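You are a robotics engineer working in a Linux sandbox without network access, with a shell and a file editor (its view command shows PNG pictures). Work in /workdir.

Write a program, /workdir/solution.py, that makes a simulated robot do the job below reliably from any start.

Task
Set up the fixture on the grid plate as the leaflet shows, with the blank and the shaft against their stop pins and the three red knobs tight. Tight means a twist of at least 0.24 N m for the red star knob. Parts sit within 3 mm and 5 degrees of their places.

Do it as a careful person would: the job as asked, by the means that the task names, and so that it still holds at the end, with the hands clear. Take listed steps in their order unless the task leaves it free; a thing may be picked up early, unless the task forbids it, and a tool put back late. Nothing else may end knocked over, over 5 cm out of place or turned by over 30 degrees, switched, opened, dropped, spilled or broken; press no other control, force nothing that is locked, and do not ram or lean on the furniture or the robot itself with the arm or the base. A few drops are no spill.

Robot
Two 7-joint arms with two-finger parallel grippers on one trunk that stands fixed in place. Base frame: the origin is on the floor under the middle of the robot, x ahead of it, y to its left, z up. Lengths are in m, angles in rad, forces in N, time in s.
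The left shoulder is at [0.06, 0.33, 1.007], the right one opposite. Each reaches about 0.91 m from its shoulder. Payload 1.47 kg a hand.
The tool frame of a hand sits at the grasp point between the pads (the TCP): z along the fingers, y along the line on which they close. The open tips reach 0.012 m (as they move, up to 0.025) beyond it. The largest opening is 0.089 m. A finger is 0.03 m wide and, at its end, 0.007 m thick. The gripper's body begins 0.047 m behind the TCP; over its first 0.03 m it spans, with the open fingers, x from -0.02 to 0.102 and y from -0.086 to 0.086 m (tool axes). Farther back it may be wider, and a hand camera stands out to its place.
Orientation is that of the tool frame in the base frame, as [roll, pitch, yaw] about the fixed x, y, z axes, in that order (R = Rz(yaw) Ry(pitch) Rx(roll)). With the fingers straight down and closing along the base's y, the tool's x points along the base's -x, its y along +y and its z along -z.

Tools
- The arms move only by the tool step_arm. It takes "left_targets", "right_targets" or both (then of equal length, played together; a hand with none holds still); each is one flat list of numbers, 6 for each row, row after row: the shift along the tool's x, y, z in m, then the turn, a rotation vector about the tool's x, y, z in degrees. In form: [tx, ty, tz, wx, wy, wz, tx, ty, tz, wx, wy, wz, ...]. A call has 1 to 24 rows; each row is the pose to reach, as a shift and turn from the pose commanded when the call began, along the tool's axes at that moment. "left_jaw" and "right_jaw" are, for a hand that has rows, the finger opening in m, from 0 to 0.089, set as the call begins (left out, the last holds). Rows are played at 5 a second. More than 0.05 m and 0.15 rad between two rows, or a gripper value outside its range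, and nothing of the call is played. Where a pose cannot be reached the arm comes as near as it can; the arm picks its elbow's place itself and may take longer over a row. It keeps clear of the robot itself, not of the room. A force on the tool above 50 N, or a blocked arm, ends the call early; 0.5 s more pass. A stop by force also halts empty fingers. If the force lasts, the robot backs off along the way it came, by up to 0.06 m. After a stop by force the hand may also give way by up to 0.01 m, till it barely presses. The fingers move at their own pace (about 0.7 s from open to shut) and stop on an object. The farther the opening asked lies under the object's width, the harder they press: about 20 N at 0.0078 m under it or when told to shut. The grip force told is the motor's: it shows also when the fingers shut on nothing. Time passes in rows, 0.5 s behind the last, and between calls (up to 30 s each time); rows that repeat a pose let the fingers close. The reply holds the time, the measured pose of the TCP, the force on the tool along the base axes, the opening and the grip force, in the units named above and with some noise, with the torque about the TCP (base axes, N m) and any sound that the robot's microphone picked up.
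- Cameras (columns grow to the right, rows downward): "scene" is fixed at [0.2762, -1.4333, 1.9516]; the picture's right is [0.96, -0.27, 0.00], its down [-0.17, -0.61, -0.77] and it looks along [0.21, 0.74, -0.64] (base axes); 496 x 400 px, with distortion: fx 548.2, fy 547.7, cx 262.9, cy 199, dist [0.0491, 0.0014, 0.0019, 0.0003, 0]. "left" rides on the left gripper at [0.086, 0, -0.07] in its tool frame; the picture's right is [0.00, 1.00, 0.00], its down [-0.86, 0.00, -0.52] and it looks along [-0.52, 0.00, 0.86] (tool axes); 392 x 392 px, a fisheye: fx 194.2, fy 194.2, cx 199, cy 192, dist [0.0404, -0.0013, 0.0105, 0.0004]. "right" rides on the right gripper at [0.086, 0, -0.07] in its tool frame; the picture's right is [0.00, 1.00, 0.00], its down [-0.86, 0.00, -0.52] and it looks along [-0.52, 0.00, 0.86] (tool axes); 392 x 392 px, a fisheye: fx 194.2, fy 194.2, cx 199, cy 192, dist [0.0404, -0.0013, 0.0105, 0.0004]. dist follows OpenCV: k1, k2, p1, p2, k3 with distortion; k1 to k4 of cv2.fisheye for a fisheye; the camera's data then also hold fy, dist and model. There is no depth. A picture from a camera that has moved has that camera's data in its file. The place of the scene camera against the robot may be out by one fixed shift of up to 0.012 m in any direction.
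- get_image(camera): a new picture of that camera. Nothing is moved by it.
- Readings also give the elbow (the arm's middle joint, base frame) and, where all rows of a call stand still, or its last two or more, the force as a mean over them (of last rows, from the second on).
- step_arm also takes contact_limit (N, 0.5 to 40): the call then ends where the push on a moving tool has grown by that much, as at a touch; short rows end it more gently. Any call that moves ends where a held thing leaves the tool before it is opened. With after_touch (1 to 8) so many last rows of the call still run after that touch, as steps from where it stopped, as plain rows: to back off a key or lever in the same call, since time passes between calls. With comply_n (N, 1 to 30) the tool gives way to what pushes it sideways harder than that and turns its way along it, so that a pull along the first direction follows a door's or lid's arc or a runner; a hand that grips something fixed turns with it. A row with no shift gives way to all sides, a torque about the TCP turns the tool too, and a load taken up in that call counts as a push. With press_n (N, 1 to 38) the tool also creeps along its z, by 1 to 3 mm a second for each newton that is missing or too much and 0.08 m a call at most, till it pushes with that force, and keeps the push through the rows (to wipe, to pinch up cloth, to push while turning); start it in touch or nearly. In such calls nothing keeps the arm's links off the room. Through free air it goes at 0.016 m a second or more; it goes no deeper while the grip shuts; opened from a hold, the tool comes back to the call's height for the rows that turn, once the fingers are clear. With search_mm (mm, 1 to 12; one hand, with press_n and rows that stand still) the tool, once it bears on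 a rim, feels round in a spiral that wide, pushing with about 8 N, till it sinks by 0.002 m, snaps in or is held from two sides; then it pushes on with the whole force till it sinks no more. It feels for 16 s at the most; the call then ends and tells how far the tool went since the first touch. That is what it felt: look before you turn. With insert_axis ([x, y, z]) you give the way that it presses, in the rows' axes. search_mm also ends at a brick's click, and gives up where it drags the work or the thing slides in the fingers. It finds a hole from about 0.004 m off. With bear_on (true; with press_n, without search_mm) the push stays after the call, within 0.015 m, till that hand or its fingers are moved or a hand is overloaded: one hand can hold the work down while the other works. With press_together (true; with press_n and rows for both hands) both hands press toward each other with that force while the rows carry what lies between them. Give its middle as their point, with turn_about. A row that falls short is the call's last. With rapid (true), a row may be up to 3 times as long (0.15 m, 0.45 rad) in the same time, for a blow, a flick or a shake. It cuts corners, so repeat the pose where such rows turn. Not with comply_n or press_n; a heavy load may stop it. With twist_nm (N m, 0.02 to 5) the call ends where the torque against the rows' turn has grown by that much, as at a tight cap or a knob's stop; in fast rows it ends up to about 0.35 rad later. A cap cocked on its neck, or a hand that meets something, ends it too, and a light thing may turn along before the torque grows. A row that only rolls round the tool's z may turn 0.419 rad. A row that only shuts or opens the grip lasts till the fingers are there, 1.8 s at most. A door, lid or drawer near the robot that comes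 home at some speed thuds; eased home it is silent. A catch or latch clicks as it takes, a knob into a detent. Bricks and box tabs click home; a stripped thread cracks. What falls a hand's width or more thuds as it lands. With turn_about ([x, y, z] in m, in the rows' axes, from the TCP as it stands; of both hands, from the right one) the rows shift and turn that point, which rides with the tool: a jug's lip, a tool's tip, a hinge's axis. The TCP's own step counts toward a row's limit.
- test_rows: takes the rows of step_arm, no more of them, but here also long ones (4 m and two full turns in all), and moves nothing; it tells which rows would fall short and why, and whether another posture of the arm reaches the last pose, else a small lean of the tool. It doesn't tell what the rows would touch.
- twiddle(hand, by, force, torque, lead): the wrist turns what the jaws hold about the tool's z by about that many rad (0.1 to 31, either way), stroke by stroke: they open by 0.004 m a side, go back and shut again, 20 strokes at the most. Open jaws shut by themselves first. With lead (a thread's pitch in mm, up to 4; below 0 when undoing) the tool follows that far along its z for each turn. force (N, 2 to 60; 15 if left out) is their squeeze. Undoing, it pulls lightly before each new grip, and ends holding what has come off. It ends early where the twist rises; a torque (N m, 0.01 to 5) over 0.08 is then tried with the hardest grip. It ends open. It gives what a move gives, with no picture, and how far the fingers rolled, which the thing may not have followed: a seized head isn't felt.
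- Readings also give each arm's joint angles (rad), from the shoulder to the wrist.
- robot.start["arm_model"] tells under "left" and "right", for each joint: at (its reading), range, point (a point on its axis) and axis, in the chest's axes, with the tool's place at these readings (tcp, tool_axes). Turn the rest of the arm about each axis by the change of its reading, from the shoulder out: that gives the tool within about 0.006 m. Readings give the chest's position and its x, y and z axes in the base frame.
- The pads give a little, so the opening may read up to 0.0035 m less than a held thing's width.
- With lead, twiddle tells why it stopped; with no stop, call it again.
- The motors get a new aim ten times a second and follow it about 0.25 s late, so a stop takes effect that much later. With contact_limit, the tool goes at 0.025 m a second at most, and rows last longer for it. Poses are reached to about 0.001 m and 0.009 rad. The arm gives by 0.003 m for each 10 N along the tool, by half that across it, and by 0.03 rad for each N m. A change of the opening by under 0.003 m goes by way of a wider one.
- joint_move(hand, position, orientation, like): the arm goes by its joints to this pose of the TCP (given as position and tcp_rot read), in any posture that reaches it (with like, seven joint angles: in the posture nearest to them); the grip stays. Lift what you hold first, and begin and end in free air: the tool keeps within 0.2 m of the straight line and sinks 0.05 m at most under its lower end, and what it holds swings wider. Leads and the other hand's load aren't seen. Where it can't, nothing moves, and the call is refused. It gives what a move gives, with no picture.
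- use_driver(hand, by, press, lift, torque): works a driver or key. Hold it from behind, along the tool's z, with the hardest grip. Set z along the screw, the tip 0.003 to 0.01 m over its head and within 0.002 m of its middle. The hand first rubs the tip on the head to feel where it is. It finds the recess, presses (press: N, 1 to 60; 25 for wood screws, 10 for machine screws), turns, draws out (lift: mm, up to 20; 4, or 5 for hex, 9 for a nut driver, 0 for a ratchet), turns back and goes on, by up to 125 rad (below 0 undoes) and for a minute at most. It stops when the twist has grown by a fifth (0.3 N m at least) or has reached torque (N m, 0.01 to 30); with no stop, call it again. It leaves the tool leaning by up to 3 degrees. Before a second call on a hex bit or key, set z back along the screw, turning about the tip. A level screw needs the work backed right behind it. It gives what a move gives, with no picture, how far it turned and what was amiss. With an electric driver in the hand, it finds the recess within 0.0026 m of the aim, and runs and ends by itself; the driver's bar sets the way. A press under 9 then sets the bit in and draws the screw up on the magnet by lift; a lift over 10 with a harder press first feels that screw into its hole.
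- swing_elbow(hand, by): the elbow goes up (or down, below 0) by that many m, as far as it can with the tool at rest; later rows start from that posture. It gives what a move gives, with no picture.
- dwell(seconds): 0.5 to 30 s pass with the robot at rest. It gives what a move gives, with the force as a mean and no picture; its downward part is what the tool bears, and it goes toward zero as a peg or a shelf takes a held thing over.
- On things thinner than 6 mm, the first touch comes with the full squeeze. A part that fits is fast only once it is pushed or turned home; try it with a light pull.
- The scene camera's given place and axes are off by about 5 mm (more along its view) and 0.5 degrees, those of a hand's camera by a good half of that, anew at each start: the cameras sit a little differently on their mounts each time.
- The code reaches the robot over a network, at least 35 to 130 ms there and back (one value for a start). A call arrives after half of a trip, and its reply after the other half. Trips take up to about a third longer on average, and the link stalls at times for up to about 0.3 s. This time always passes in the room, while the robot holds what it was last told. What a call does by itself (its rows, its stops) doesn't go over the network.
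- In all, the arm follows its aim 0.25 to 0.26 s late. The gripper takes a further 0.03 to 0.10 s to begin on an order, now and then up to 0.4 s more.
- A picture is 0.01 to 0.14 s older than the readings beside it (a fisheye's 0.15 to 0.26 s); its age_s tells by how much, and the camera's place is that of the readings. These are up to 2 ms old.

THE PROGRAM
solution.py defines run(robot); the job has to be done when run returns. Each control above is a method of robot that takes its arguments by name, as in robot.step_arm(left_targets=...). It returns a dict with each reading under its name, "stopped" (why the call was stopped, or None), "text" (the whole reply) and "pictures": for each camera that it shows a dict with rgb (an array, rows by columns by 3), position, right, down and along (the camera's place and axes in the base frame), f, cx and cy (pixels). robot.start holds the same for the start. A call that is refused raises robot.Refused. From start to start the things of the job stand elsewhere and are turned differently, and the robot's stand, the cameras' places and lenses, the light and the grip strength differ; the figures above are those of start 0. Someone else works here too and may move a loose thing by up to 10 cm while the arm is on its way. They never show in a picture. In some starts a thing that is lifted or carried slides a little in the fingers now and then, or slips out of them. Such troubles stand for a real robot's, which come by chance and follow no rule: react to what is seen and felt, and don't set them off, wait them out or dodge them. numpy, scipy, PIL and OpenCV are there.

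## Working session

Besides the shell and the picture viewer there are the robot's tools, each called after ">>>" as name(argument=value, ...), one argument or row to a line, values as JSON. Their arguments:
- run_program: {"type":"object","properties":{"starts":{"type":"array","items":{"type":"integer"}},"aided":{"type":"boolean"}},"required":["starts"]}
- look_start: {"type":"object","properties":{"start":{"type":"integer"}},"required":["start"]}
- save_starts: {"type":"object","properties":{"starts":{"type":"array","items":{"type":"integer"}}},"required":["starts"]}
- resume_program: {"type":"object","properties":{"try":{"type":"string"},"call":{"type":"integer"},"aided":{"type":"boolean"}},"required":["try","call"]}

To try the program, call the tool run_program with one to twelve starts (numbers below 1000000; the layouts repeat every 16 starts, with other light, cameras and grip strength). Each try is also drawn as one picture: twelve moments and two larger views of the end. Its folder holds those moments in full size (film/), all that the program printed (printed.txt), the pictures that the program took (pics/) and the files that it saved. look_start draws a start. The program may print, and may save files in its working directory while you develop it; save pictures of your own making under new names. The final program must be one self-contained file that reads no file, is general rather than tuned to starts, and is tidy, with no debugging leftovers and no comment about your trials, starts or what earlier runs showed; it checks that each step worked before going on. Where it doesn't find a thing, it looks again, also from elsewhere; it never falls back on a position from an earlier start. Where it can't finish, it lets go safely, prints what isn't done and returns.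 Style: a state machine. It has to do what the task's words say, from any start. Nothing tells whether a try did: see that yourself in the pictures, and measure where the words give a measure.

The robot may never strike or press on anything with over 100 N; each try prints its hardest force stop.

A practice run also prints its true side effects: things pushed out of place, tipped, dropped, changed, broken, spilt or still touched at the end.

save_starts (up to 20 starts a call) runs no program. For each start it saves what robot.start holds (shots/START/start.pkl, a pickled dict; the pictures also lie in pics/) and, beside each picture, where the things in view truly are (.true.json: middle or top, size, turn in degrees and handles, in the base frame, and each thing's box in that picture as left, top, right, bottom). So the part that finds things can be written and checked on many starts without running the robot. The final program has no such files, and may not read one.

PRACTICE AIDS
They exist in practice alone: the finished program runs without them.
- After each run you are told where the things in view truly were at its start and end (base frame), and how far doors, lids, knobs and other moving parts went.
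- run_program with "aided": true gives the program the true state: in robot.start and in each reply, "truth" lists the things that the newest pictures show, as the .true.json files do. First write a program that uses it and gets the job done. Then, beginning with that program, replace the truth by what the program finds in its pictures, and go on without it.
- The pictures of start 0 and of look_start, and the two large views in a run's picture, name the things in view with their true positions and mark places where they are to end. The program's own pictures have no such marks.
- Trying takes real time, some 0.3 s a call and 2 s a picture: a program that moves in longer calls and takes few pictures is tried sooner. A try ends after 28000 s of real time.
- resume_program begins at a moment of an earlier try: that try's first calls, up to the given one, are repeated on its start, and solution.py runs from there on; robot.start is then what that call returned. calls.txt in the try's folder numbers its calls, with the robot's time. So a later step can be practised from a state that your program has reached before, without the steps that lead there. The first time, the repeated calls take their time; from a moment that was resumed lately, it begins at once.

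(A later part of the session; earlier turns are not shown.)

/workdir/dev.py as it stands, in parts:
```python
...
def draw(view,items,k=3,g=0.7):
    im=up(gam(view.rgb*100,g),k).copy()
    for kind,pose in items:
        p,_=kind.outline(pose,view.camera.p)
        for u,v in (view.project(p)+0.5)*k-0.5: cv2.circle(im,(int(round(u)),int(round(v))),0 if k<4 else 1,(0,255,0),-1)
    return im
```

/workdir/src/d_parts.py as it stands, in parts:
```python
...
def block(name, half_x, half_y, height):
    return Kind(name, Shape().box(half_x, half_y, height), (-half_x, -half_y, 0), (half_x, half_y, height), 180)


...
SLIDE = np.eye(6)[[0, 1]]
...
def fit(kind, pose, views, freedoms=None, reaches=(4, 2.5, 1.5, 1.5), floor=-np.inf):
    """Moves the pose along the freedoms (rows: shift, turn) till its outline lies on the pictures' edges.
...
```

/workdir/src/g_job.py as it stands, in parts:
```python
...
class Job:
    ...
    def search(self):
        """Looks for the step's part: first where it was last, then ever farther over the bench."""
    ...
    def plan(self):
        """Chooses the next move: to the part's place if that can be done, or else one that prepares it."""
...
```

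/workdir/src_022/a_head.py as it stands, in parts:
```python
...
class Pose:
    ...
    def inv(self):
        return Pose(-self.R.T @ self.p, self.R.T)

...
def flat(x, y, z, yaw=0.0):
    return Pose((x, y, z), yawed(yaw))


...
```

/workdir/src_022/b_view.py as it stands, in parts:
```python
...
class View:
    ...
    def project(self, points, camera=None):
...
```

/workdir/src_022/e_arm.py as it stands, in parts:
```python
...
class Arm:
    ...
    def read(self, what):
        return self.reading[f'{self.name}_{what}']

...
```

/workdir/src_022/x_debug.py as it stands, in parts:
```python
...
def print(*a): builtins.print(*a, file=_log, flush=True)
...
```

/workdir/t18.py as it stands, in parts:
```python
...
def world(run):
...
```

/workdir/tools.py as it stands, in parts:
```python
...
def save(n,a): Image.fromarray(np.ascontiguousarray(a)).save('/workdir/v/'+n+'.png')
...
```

View /workdir/runs/023_start106/film.png

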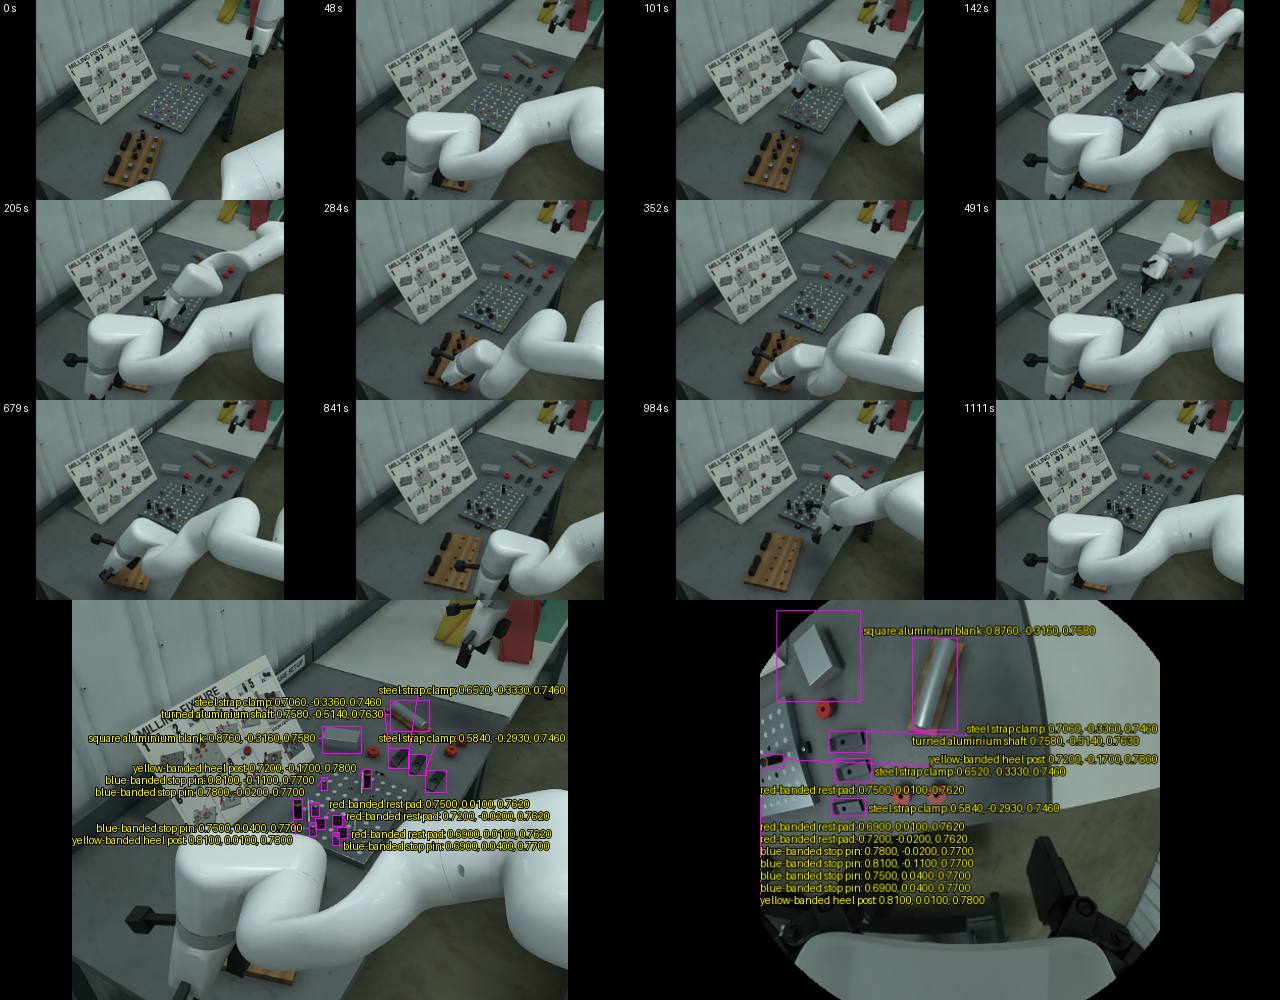

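```bash
cd /workdir; python3 - <<'E'
import re,glob
for f in sorted(glob.glob('runs/023*/log.txt')):
    L=open(f).read().split('\n'); plan=None
    for i,l in enumerate(L):
        if l.startswith('plan'): plan=re.findall(r'\[(.*?)\]',l)
        if l.startswith('== approach'): pass
        if l.startswith('== search') and L[i-1].startswith('refit'): print(f[14:17],'MOVED?',l[10:30],L[i-1])
        if l.startswith('Trouble') and ('slipped' in l or 'not hold' in l):
            last=next(x for x in L[i::-1] if x.startswith('  #') and 'step' in x)
            nxt=next((x for x in L[i:] if x.startswith('FOUND') or 'nowhere' in x),'')
            n=sum(1 for x in L[i:next((j for j in range(i,len(L)) if L[j].startswith('== accept')),len(L))] if x.startswith('plan'))
            print(f[14:17],'from',plan[2][:13],'to',plan[3][:13],'tilt',plan[0].split()[1],'at',re.search(r'\[(.*?)\]',last)[1],'->',nxt[6:62],'moves',n)
E
for s in 100 102 111; do echo "-- $s"; grep -E "^blank|^offset blank|^sits" runs/023_start$s/log.txt | grep -v sits | cut -c1-70 | head -24; done
```

```text
100 from 0.6101 0.3131 to 0.7497 0.0097 tilt 20. at 0.6403, 0.2396, 0.8674 -> rest pad 0 [0.6139 0.3201 0.7718] -4 34 0.91 moves 3
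100 from 0.6186 0.2628 to 0.6897 0.0097 tilt 8. at 0.6689, 0.0725, 0.8754 -> rest pad 0 [0.6225 0.2055 0.7712] -4 38 0.87 moves 3
103 from 0.7359 0.3904 to 0.6897 0.0404 tilt 35. at 0.7299, 0.3845, 0.8412 -> stop pin 0 [0.7366 0.39   0.7737] 0 0 0.85 moves 1
103 MOVED? the star knob at row refit [0. 0. 0.] 0.0 0.0 0.0
104 from 0.6548 0.1699 to  0.8093 -0.11 tilt 25. at 0.7391, 0.011, 0.8956 -> stop pin 1 [0.7282 0.1598 0.7479] -54 0 0.8 moves 3
104 from 0.633 0.216 0 to  0.7793 -0.02 tilt 40. at 0.626, 0.2088, 0.8161 -> stop pin 0 [0.6338 0.2157 0.774 ] 0 0 0.86 moves 1
104 from  0.8624 -0.40 to  0.7263 -0.10 tilt 45. at 0.7872, -0.2562, 0.8412 -> shaft 0 [ 0.8308 -0.3311  0.755 ] 7 0 0.95 moves 0
106 from 0.6751 0.3735 to 0.7492 0.0403 tilt 35. at 0.6668, 0.3727, 0.8161 -> stop pin 0 [0.6755 0.3735 0.774 ] 0 0 0.88 moves 2
106 from 0.6755 0.3735 to 0.7492 0.0403 tilt 35. at 0.6677, 0.3691, 0.8543 -> stop pin 0 [0.6758 0.3733 0.774 ] 0 0 0.85 moves 1
106 from 0.7174 0.2264 to 0.6292 0.0104 tilt -0. at 0.6269, 0.0117, 0.9024 -> e with the heel post at row -3, column 3: it is nowhere  moves 0
107 from 0.7573 0.165  to  0.6897 -0.11 tilt 35. at 0.7162, 0.0201, 0.8475 -> vee block 1 [0.7273 0.1533 0.7699] -10 0 0.93 moves 1
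107 from 0.7273 0.1533 to  0.5497 -0.08 tilt 66. at 0.6101, -0.0181, 0.8922 -> vee block 1 [0.6565 0.083  0.7499] 96 0 0.76 moves 0
108 from 0.7192 0.3111 to 0.7501 0.0394 tilt 35. at 0.7221, 0.2263, 0.8762 -> stop pin 1 [0.715  0.2829 0.7679] 85 0 0.79 moves 3
108 from 0.7157 0.2602 to 0.6301 0.0096 tilt -0. at 0.6291, 0.0104, 0.9043 -> heel post 1 [0.6462 0.0857 0.7565] -91 27 0.7 moves 3
109 from 0.6113 0.2704 to  0.7203 -0.02 tilt 35. at 0.6104, 0.2653, 0.8409 -> rest pad 0 [0.6118 0.2701 0.767 ] 0 9 0.92 moves 6
109 from  0.5577 -0.07 to  0.7203 -0.02 tilt 15. at 0.5572, -0.0788, 0.8029 -> rest pad 0 [ 0.5612 -0.0815  0.7594] 1 12 0.85 moves 4
-- 100
blank [-0.6219 -0.2185  3.3102]
blank [-0.5219 -1.8185  3.2102]
offset blank [-0.6978 -2.4394 -0.7898] 0.0 0.7
offset blank [-1.3124 -2.2986  0.    ] -0.1 0.0
blank [ 2.083  -0.8184  7.2997]
blank [ 2.483  -1.8184  6.9997]
offset blank [ 1.2537 -2.502  -1.3562] 0.2 0.4
offset blank [ 0.8959 -2.3536  0.    ] 0.4 0.0
blank [-0.5086 -1.5185  5.2992]
blank [-0.4086 -1.5185  5.1992]
offset blank [-2.9809 -2.2221 -1.244 ] 0.3 0.1
offset blank [-3.2379 -2.1684  0.    ] 0.4 0.0
blank [-2.4133 -0.0185  2.6888]
blank [-3.2133  0.3815  2.8888]
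offset blank [-1.5525 -0.6405 -0.7466] -1.3 0.7
offset blank [-2.1088 -0.5604  0.    ] -1.2 0.0
blank [1.6884 2.0815 2.2993]
blank [1.4884 1.3815 0.4993]
offset blank [ 2.0943  0.5944 -1.2069] -0.1 0.5
offset blank [ 0.7807  0.7953 -1.0033] 1.1 0.1
-- 102
blank [0.5718 0.78   2.085 ]
blank [1.1718 0.98   0.085 ]
offset blank [ 2.2613 -0.2437 -0.9234] 0.2 2.4
offset blank [1.0835 0.0744 0.    ] -0.5 0.0
offset blank [ 1.2414 -0.153  -1.0889] -0.7 0.3
-- 111
blank [-1.8457 -0.2811  5.491 ]
blank [-1.0457 -0.7811  5.291 ]
offset blank [-1.2715  0.0625 -1.2638] 0.2 0.4
offset blank [-1.8053  0.1435  0.    ] 0.3 0.0
blank [1.3899 0.9208 1.799 ]
blank [1.3899 0.9208 0.399 ]
offset blank [ 1.8221  1.1027 -1.2982] 0.1 0.8
offset blank [ 1.4768  1.0888 -1.299 ] 0.9 0.5
```

```bash
cd /workdir; cat > t27.py <<'E'
from t18 import *
P,view,plate,rack,F=world('023_start107')
ims=[]
idx=[i for i,p in enumerate(P) if p['tag'].startswith('search')][4:12]
for i in idx:
    v=view(i); c=plate((-0.02,0.165,-0.012)); u=np.clip(v.project(c).astype(int),50,342); k=5
    im=draw(v,[(F[4].kind,F[4].pose)],k=k,g=0.55)[k*(u[1]-50):k*(u[1]+50),k*(u[0]-50):k*(u[0]+50)]
    ims.append(im)
save('a',np.vstack([np.hstack(ims[:4]),np.hstack(ims[4:])]))
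E
python3 t27.py
```

```text
(no output)
```

View /workdir/v/a.png

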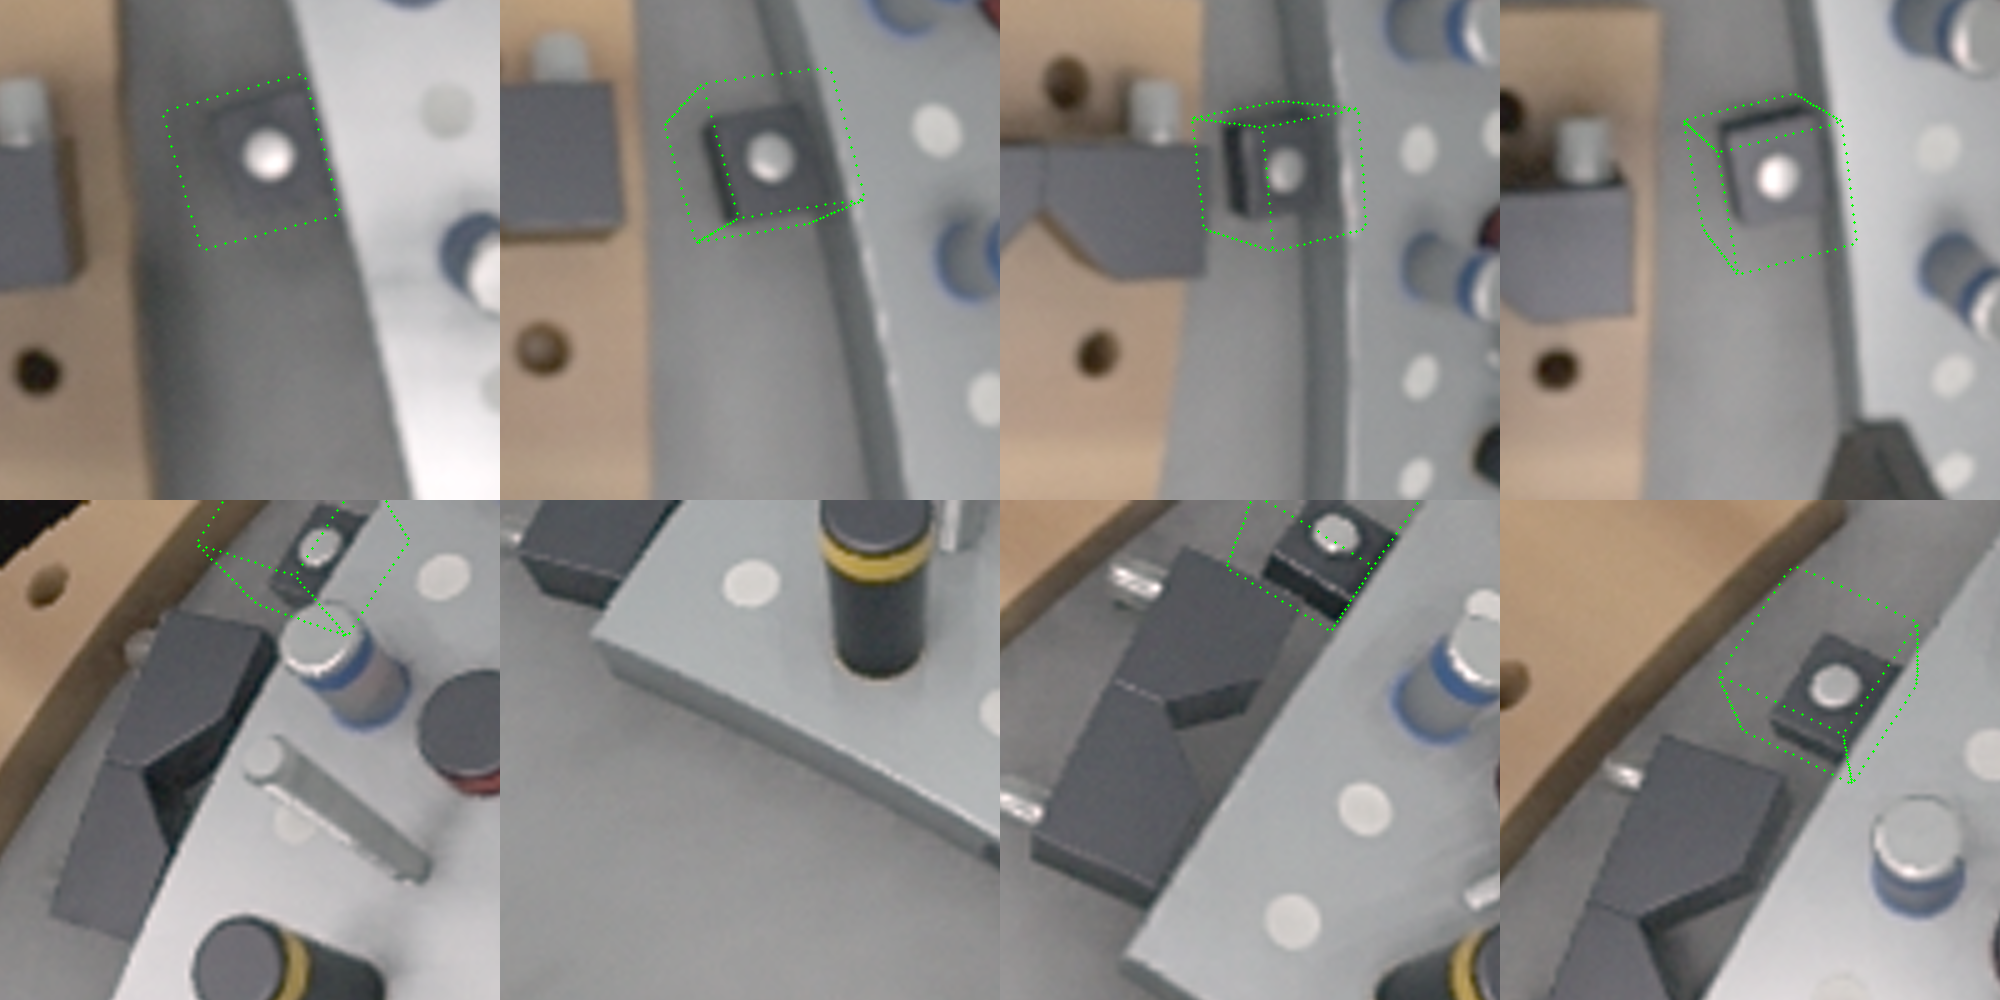

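```bash
cd /workdir; cat > t27.py <<'E'
from t18 import *
P,view,plate,rack,F=world('023_start107')
V=[view(i) for i,p in enumerate(P) if p['tag'].startswith('search')][4:12]
res=[]
for hx in (0.010,0.011,0.012,0.013):
  for hy in (0.009,0.010,0.011,0.012):
    for h in (0.008,0.010,0.012,0.014,0.016):
        k=block('c',hx,hy,h); p,s=fit(k,plate*flat(0,0.144+hy,-0.022),V,SLIDE,(2.5,1.5,1.5)); res.append((round(s,3),hx,hy,h,np.round(plate.inv()(p.p),4)))
for r in sorted(res,key=lambda r:-r[0])[:5]: print(r)
E
python3 t27.py; for s in 101 105; do grep -B22 "does not catch" runs/023_start$s/log.txt | grep -E "^down|^pull|^stroke|^width|twist_nm|'contact_limit': [45]" | cut -c1-175 | sed 's/q\[.*\] {/{/'; echo; done; grep -h -A1 "^in hand" runs/021*/log.txt runs/022_start10/log.txt | grep -v "^--" | paste - - | awk '{gsub(/[\[\]]/," "); if ($3*$3>1.5 || $9*$9+$10*$10>2.5 || $11*$11>9) print $3,$4,$5,"| truth-model",$9,$10,$11,"tilt",$13}' | head -40
```

```text
(np.float32(0.643), 0.012, 0.011, 0.01, array([ 0.0002,  0.1555, -0.022 ]))
(np.float32(0.613), 0.012, 0.011, 0.012, array([-0.0003,  0.1555, -0.022 ]))
(np.float32(0.592), 0.013, 0.011, 0.01, array([ 0.0006,  0.1555, -0.022 ]))
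(np.float32(0.589), 0.012, 0.01, 0.012, array([-0.0003,  0.1563, -0.022 ]))
(np.float32(0.588), 0.011, 0.011, 0.012, array([-0.0003,  0.1556, -0.022 ]))
  #490 919.9 step r n6 [0.7777, 0.0016, 0.8673] [77.8, 39.9, -0.1] F[-0.2, -0.3, 0.0] T[0.03, -0.01, 0.01] o0.036 g28.4 {'contact_limit
  #494 926.0 step r n12 [0.7779, 0.0011, 0.8634] [77.8, 39.9, -0.1] F[0.3, 0.2, -0.3] T[0.02, -0.02, 0.01] o0.036 g27.9 {'contact_limit
down 0.008919731030039624 15
  #495 929.6 step r n15 [0.7716, 0.0143, 0.8637] [-27.1, 40.3, -0.5] F[-1.7, 1.2, 0.4] T[0.02, 0.03, 0.02] o0.036 g27.8 {'twist_nm': 0.15
stroke None
  #496 931.6 step r n7 [0.7719, 0.0139, 0.8659] [-27.4, 40.3, 0.1] F[0.4, 0.1, -0.3] T[0.03, -0.01, 0.0] o0.036 g28.4 {'contact_limit': 5
pull False [ 0.3 -0.4  2.2] [ 0.4  0.1 -0.3]
  #498 936.9 step r n17 [0.7779, -0.0004, 0.8666] [77.5, 39.9, 0.2] F[-0.3, -0.8, 0.3] T[-0.02, 0.0, 0.02] o0.036 g27.6 {'contact_limit
  #500 940.4 step r n12 [0.7783, 0.0009, 0.8632] [77.5, 40.0, 0.2] F[-0.5, 0.6, 1.3] T[0.05, -0.02, 0.01] o0.036 g27.6 {'contact_limit'
down 0.00872893592739099 15
  #501 944.0 step r n15 [0.7719, 0.0145, 0.8636] [-27.3, 40.0, 0.0] F[-0.2, 0.1, 0.5] T[0.0, -0.01, 0.0] o0.036 g28.3 {'twist_nm': 0.15}
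stroke None
  #502 946.0 step r n7 [0.7725, 0.014, 0.8663] [-27.3, 39.9, 0.1] F[0.5, -0.8, -0.2] T[-0.02, 0.0, 0.01] o0.036 g27.5 {'contact_limit': 
pull False [ 0.6 -0.5  2.7] [ 0.5 -0.8 -0.2]

  #474 881.5 step r n6 [0.7782, 0.0014, 0.8673] [77.8, 40.3, -0.0] F[-0.5, -0.1, -0.2] T[-0.02, 0.01, -0.02] o0.0357 g27.7 {'contact_li
  #478 887.0 step r n12 [0.7781, 0.0015, 0.8644] [77.8, 40.3, -0.0] F[-0.2, 0.4, 0.4] T[0.02, 0.02, -0.02] o0.0357 g27.8 {'contact_limi
down 0.008726346375387384 15
  #479 890.6 step r n15 [0.7723, 0.0141, 0.8647] [-27.0, 40.5, 0.1] F[-0.5, 0.1, 3.1] T[0.04, -0.05, 0.0] o0.0357 g27.9 {'twist_nm': 0.15
stroke None
  #480 892.6 step r n7 [0.7725, 0.014, 0.8675] [-26.9, 40.3, -0.1] F[-0.4, -0.6, -0.4] T[0.02, -0.01, 0.02] o0.0357 g28.3 {'contact_limit
pull False [ 0.2 -0.1  2.8] [-0.4 -0.6 -0.4]
  #482 897.9 step r n17 [0.7786, 0.0024, 0.8681] [77.2, 40.0, 0.4] F[-0.2, -0.4, -0.9] T[0.0, 0.04, -0.02] o0.0357 g28.1 {'contact_limi
  #486 903.9 step r n12 [0.778, 0.0015, 0.8648] [77.5, 40.2, -0.0] F[0.0, -0.3, 1.2] T[0.0, -0.01, 0.01] o0.0357 g27.5 {'contact_limit'
down 0.009108596884004005 15
  #487 907.5 step r n15 [0.7727, 0.0142, 0.8649] [-27.4, 40.1, -0.1] F[-0.1, -0.7, 2.4] T[0.0, -0.06, -0.02] o0.0357 g28.4 {'twist_nm': 0
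stroke None
  #488 909.5 step r n7 [0.7726, 0.0141, 0.867] [-27.3, 39.9, -0.1] F[1.1, 0.7, -0.2] T[0.02, -0.01, 0.0] o0.0357 g28.0 {'contact_limit': 
pull False [-0.1 -0.1  2.1] [ 1.1  0.7 -0.2]

1.4 0.56 0.0238 | truth-model 1.3 -0.6 0.7 tilt 1
-2.2 0.38 0.0181 | truth-model -0.5 -0.7 -0.3 tilt 0
-2.2 0.62 0.0762 | truth-model -1. -0.5 1.2 tilt 0
1.4 0.75 0.0761 | truth-model 1.5 0.3 -0.4 tilt 0
-1.3 0.64 0.0561 | truth-model 0.3 0.2 0.1 tilt 0
0.1 0.45 0.0241 | truth-model 123.9 0.4 -38.8 tilt 0
1.2 0.46 0.0241 | truth-model 124. 0.7 -40.7 tilt 0
0.1 0.65 0.0561 | truth-model 1.9 -0.3 -0.1 tilt 1
-1.3 0.65 0.0239 | truth-model 0.1 0.1 -1.4 tilt 3
-1.2 0.67 0.0348 | truth-model 59.2 149.3 -39.3 tilt 0
-1.1 0.58 0.035 | truth-model 118.2 -2.3 -35.1 tilt 0
1.4 0.87 0.0756 | truth-model 1.5 -0.6 0.5 tilt 0
-0.2 0.52 0.0238 | truth-model 124.6 1. -40.3 tilt 0
1.3 0.77 0.0355 | truth-model star knob at tilt 2,
1.4 0.67 0.0238 | truth-model 1.2 -0.4 -0.5 tilt 0
0.1 0.71 0.0176 | truth-model 1.6 -0.4 0.4 tilt 1
1.1 0.85 0.0759 | truth-model 1.9 -0.6 0.2 tilt 1
-1.4 0.61 0.024 | truth-model -0.2 -0.5 0.2 tilt 0
0.0 0.85 0.0357 | truth-model -178.7 -401.8 -111.4 tilt 0
0.3 0.64 0.0239 | truth-model 1.6 0.7 1.3 tilt 0
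-2.7 0.62 0.0238 | truth-model 0. 0.9 1. tilt 1
-1.6 0.29 0.0159 | truth-model -0.7 0.6 0.9 tilt 1
-0.4 0.4 0.0177 | truth-model 0.7 3.1 -0.3 tilt 90
3.0 0.61 0.0176 | truth-model -0.7 0.3 -2.3 tilt 1
2.0 0.79 0.0758 | truth-model -0.8 0.3 -0.4 tilt 1
-2.2 0.94 0.0121 | truth-model -0.3 0.5 0.1 tilt 90
-3.1 0.1 0.0241 | truth-model 0.5 -20.3 1.9 tilt 2
-0.7 0.63 0.0238 | truth-model 126.4 -1. -40.7 tilt 0
-1.8 0.69 0.0358 | truth-model star knob at tilt 0,
-2.5 0.48 0.0361 | truth-model star knob at tilt -2,
```

```bash
cd /workdir && wc -l src/* && cat build.py && cat ed.py
```

```text
   82 src/a_head.py
  145 src/b_view.py
   73 src/c_plate.py
  430 src/d_parts.py
  162 src/e_arm.py
  262 src/f_plan.py
  741 src/g_job.py
   45 src/x_debug.py
 1940 total
import sys,glob,os
# usage: build.py [experiment.py]   (final: build.py --final)
parts=sorted(p for p in glob.glob('/workdir/src/*.py') if not os.path.basename(p).startswith('x_'))
text=''.join(open(p).read() for p in parts)
if '--final' in sys.argv: text=''.join(l for l in text.splitlines(True) if not l.rstrip().endswith('#D'))
else:
    text+=open('/workdir/src/x_debug.py').read()
    for a in sys.argv[1:]: text+='\n'+open(a).read()
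open('/workdir/solution.py','w').write(text); compile(text,'solution.py','exec'); print(len(text.split('\n')),'lines')
def sub(f,a,b):
    f='/workdir/src/'+f+'.py'; t=open(f).read(); assert t.count(a)==1,(f,t.count(a),a); open(f,'w').write(t.replace(a,b))
def between(f,a,b,new):
    """replace from a up to (not including) b"""
    f='/workdir/src/'+f+'.py'; t=open(f).read(); assert t.count(a)==1,(f,t.count(a),a); i=t.index(a); j=t.index(b,i+1); open(f,'w').write(t[:i]+new+t[j:])
```

```bash
cd /workdir && cat src/a_head.py src/b_view.py
```

```text
import contextlib
import functools
import itertools

import cv2
import numpy as np
from scipy.optimize import least_squares
from scipy.spatial.distance import cdist
from scipy.spatial.transform import Rotation

UP = np.array([0.0, 0.0, 1.0])
FLIP = np.diag([1.0, -1.0, -1.0])

# The leaflet's plan. Holes are (row, column) from the plate's middle: rows count away from
# the robot, columns to its left.
PITCH = 0.030
PAD_HOLES = [(1, 3), (0, 2), (-1, 3)]
PIN_HOLES = [(3, -1), (2, 2), (1, 4), (-1, 4)]
POST_HOLES = [(3, 3), (0, -3), (-3, 3)]
VEE_HOLES = [(1, 0), (1, -2), (-1, 0), (-1, -2)]
STUDS = [(2, 3), (0, -2), (-2, 3)]
RINGS = {'red': PAD_HOLES, 'blue': PIN_HOLES, 'yellow': POST_HOLES}
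PLUGS = [(i, j) for i in range(-3, 4) for j in range(-4, 5)
         if (i, j) not in PAD_HOLES + PIN_HOLES + POST_HOLES + VEE_HOLES + STUDS]


def unit(v):
    v = np.asarray(v, float)
    return v / np.maximum(np.linalg.norm(v, axis=-1, keepdims=True), 1e-12)


def turn(rotvec):
    return Rotation.from_rotvec(rotvec).as_matrix()


def yawed(degrees):
    return turn(np.radians(degrees) * UP)


def wrap(degrees, period=360.0):
    return (degrees + period / 2) % period - period / 2


class Pose:
    """A rigid frame: origin p and axes R (as columns)."""

    def __init__(self, p=(0, 0, 0), R=None):
        self.p = np.array(p, float)
        self.R = np.eye(3) if R is None else np.array(R, float)

    def __mul__(self, other):
        return Pose(self.p + self.R @ other.p, self.R @ other.R)

    def __call__(self, points):
        return np.asarray(points, float) @ self.R.T + self.p

    def inv(self):
        return Pose(-self.R.T @ self.p, self.R.T)

    def shifted(self, by):
        return Pose(self.p + by, self.R)

    def turned(self, rotvec, about=None):
        R = turn(rotvec)
        about = self.p if about is None else about
        return Pose(about + R @ (self.p - about), R @ self.R)

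    @property
    def yaw(self):
        return np.degrees(np.arctan2(self.R[1, 0], self.R[0, 0]))

    @property
    def tilt(self):
        return np.degrees(np.arccos(np.clip(self.R[2, 2], -1, 1)))


def flat(x, y, z, yaw=0.0):
    return Pose((x, y, z), yawed(yaw))


def hole(ij, z=0.0):
    return np.array([ij[0] * PITCH, ij[1] * PITCH, z])


# ---------------------------------------------------------------- pictures

def tip_depth(opening):
    """How far the fingertips stand beyond the TCP: they swing on links as they close."""
    sine = (0.03547 - (0.089 - opening) / 2) / 0.055
    return 0.055 * np.sqrt(1 - sine ** 2) - 0.030


def box_corners(low, high):
    return np.array([[x, y, z] for x in (low[0], high[0]) for y in (low[1], high[1])
                     for z in (low[2], high[2])])


def sample(image, uv):
    """Bilinear samples of an image at pixel positions of any shape."""
    shape = uv.shape[:-1]
    uv = uv.reshape(-1, 2).astype(np.float32)
    count = len(uv)
    uv = np.pad(uv, ((0, -count % 512 or 512 * (count == 0)), (0, 0))).reshape(-1, 512, 2)
    out = cv2.remap(image, uv[..., 0], uv[..., 1], cv2.INTER_LINEAR, borderMode=cv2.BORDER_REPLICATE)
    return out.reshape(-1, *image.shape[2:])[:count].reshape(*shape, *image.shape[2:])


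def camera_pose(picture):
    axes = np.column_stack([picture['right'], picture['down'], picture['along']])
    return Pose(picture['position'], Rotation.from_matrix(axes).as_matrix())


class View:
    """A picture with its lens and place. For a hand camera it knows what the gripper hides."""

    def __init__(self, picture, tool=None, mount=None, opening=0.089):
        self.focal = np.array([picture['f'], picture.get('fy', picture['f'])])
        self.centre = np.array([picture['cx'], picture['cy']])
        self.dist = np.array(picture['dist'], float)
        self.fisheye = picture['model'] == 'fisheye'
        self.tool, self.opening = tool, opening
        self.camera = camera_pose(picture) if tool is None else tool * mount
        rgb = picture['rgb'].astype(np.float32)
        self.clear = self._clear_mask(rgb.shape[:2])
        self.rgb = self._balanced(rgb)
        self.soft = cv2.GaussianBlur(np.sqrt(self.rgb + 0.05), (0, 0), 0.6)

    def _clear_mask(self, shape):
        mask = np.zeros(shape, np.uint8)
        mask[2:-2, 2:-2] = 1
        if self.tool is None:
            return mask
        v, u = np.indices(shape)
        mask[np.hypot(u - self.centre[0], v - self.centre[1]) > 1.10 * self.focal[0]] = 0
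        mask[int(self.centre[1] + 0.60 * self.focal[1]):] = 0
        half, tip = self.opening / 2, tip_depth(self.opening)
        for side in (-1, 1):
            for low, high in (((-0.016, half - 0.0005, tip - 0.040), (0.016, half + 0.010, tip + 0.001)),
                              ((-0.018, half, -0.060), (0.018, half + 0.024, tip - 0.036)),
                              ((-0.018, half, -0.060), (0.018, 0.090, tip - 0.050))):
                corners = box_corners(low, high) * [1, side, 1]
                hull = cv2.convexHull(np.round(self.project(self.tool(corners))).astype(np.int32))
                cv2.fillConvexPoly(mask, hull, 0)
        return cv2.erode(mask, np.ones((3, 3), np.uint8))

    def _balanced(self, rgb):
        """The picture scaled so that its commonest colour, the grey of the bench, is (1, 1, 1)."""
        pixels = rgb[self.clear > 0][::3] + 2.0
        tint = np.log(pixels[:, [0, 2]] / pixels[:, [1]])
        counts, a, b = np.histogram2d(*tint.T, bins=60, range=[(-0.7, 0.5), (-0.5, 0.7)])
        i, j = np.unravel_index(cv2.GaussianBlur(counts, (0, 0), 1.5).argmax(), counts.shape)
        grey = np.linalg.norm(tint - [a[i] + 0.01, b[j] + 0.01], axis=1) < 0.08
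        return ((rgb + 2.0) / np.median(pixels[grey], axis=0)).astype(np.float32)

    def project(self, points, camera=None):
        camera = camera or self.camera
        x, y, z = np.moveaxis((np.asarray(points) - camera.p) @ camera.R, -1, 0)
        k = self.dist
        if self.fisheye:
            r = np.maximum(np.hypot(x, y), 1e-9)
            theta = np.arctan2(r, z)
            t2 = np.minimum(theta, 1.6) ** 2
            scale = theta * (1 + t2 * (k[0] + t2 * (k[1] + t2 * (k[2] + t2 * k[3])))) / r
        else:
            z = np.maximum(z, 1e-3)
            r2 = (x * x + y * y) / (z * z)
            scale = (1 + r2 * (k[0] + r2 * k[1])) / z
        return np.stack([x * scale, y * scale], -1) * self.focal + self.centre

    def sees(self, uv):
        pixel = np.clip(np.round(uv).astype(int), 0, np.array(self.clear.shape[::-1]) - 1)
        return self.clear[pixel[..., 1], pixel[..., 0]] > 0

    def from_above(self, x, y, z):
        """The picture laid onto the level z over the grid x, y; and where that is in view."""
        grid = np.stack([*np.meshgrid(x, y, indexing='ij'), np.full((len(x), len(y)), z)], -1)
        uv = self.project(grid)
        return sample(self.rgb, uv), self.sees(uv)


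def colourfulness(rgb, colour):
    """How strongly balanced pixels show a colour, from 0 to 1."""
    r, g, b = np.moveaxis(np.log(rgb + 0.12), -1, 0)
    tint = np.abs(r - g) + np.abs(g - b)
    if colour == 'red':
        strength = (r - np.maximum(g, b)) - np.maximum(g - b - 0.1, 0)
    elif colour == 'blue':
        strength = b - np.maximum(r, g)
    elif colour == 'yellow':
        strength = np.minimum(r, g) - b - np.maximum(r - g - 0.15, 0) - 0.1
    elif colour == 'black':
        strength = np.minimum(1.3 * (0.1 - g), 1.0 - 2 * tint)
    elif colour == 'steel':
        strength = np.minimum(1.0 - 2.5 * tint, 1.5 * (0.5 - g))
    else:
        strength = np.minimum(0.9 - 2.5 * tint, 0.6 + g)
    return np.clip(strength / 0.45, 0, 1)


def circle(centre, radius, count):
    """Points and tangents of a level circle."""
    angle = (np.arange(count) + 0.5) * 2 * np.pi / count
    radial = np.column_stack([np.cos(angle), np.sin(angle), 0 * angle])
    return np.asarray(centre) + radius * radial, np.cross(UP, radial)


def find_edges(view, points, tangents, reach):
    """For points on a model's outline: the picture's edge within `reach` pixels across it.

    Returns the edge's pixel, the direction across it, and a weight (0 where there is none).
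    """
    uv = view.project(points)
    along = unit(view.project(points + 2e-4 * tangents) - uv)
    across = along[:, ::-1] * [1, -1]
    steps = np.arange(-reach - 1.0, reach + 1.01, 0.5)
    spots = uv[:, None] + steps[:, None] * across[:, None]
    profile = sum(sample(view.soft, spots + s * along[:, None]) for s in (-0.8, 0, 0.8)) / 3
    slope = np.sqrt(np.mean((profile[:, 2:] - profile[:, :-2]) ** 2, -1))
    steps = steps[1:-1]
    peak = (slope[:, 1:-1] >= slope[:, :-2]) & (slope[:, 1:-1] > slope[:, 2:])
    merit = peak * np.sqrt(slope[:, 1:-1]) * np.exp(-0.5 * (steps[1:-1] / reach) ** 2)
    best, rows = merit.argmax(1) + 1, np.arange(len(uv))
    before, here, after = (slope[rows, best + k] for k in (-1, 0, 1))
    offset = steps[best] + 0.25 * np.clip((after - before) / np.maximum(2 * here - before - after, 1e-6), -1, 1)
    found = uv + offset[:, None] * across
    weight = np.clip((here - 0.012) / 0.03, 0, 1) * peak.any(1) * view.sees(uv) * view.sees(found)
    return found, across, weight
```

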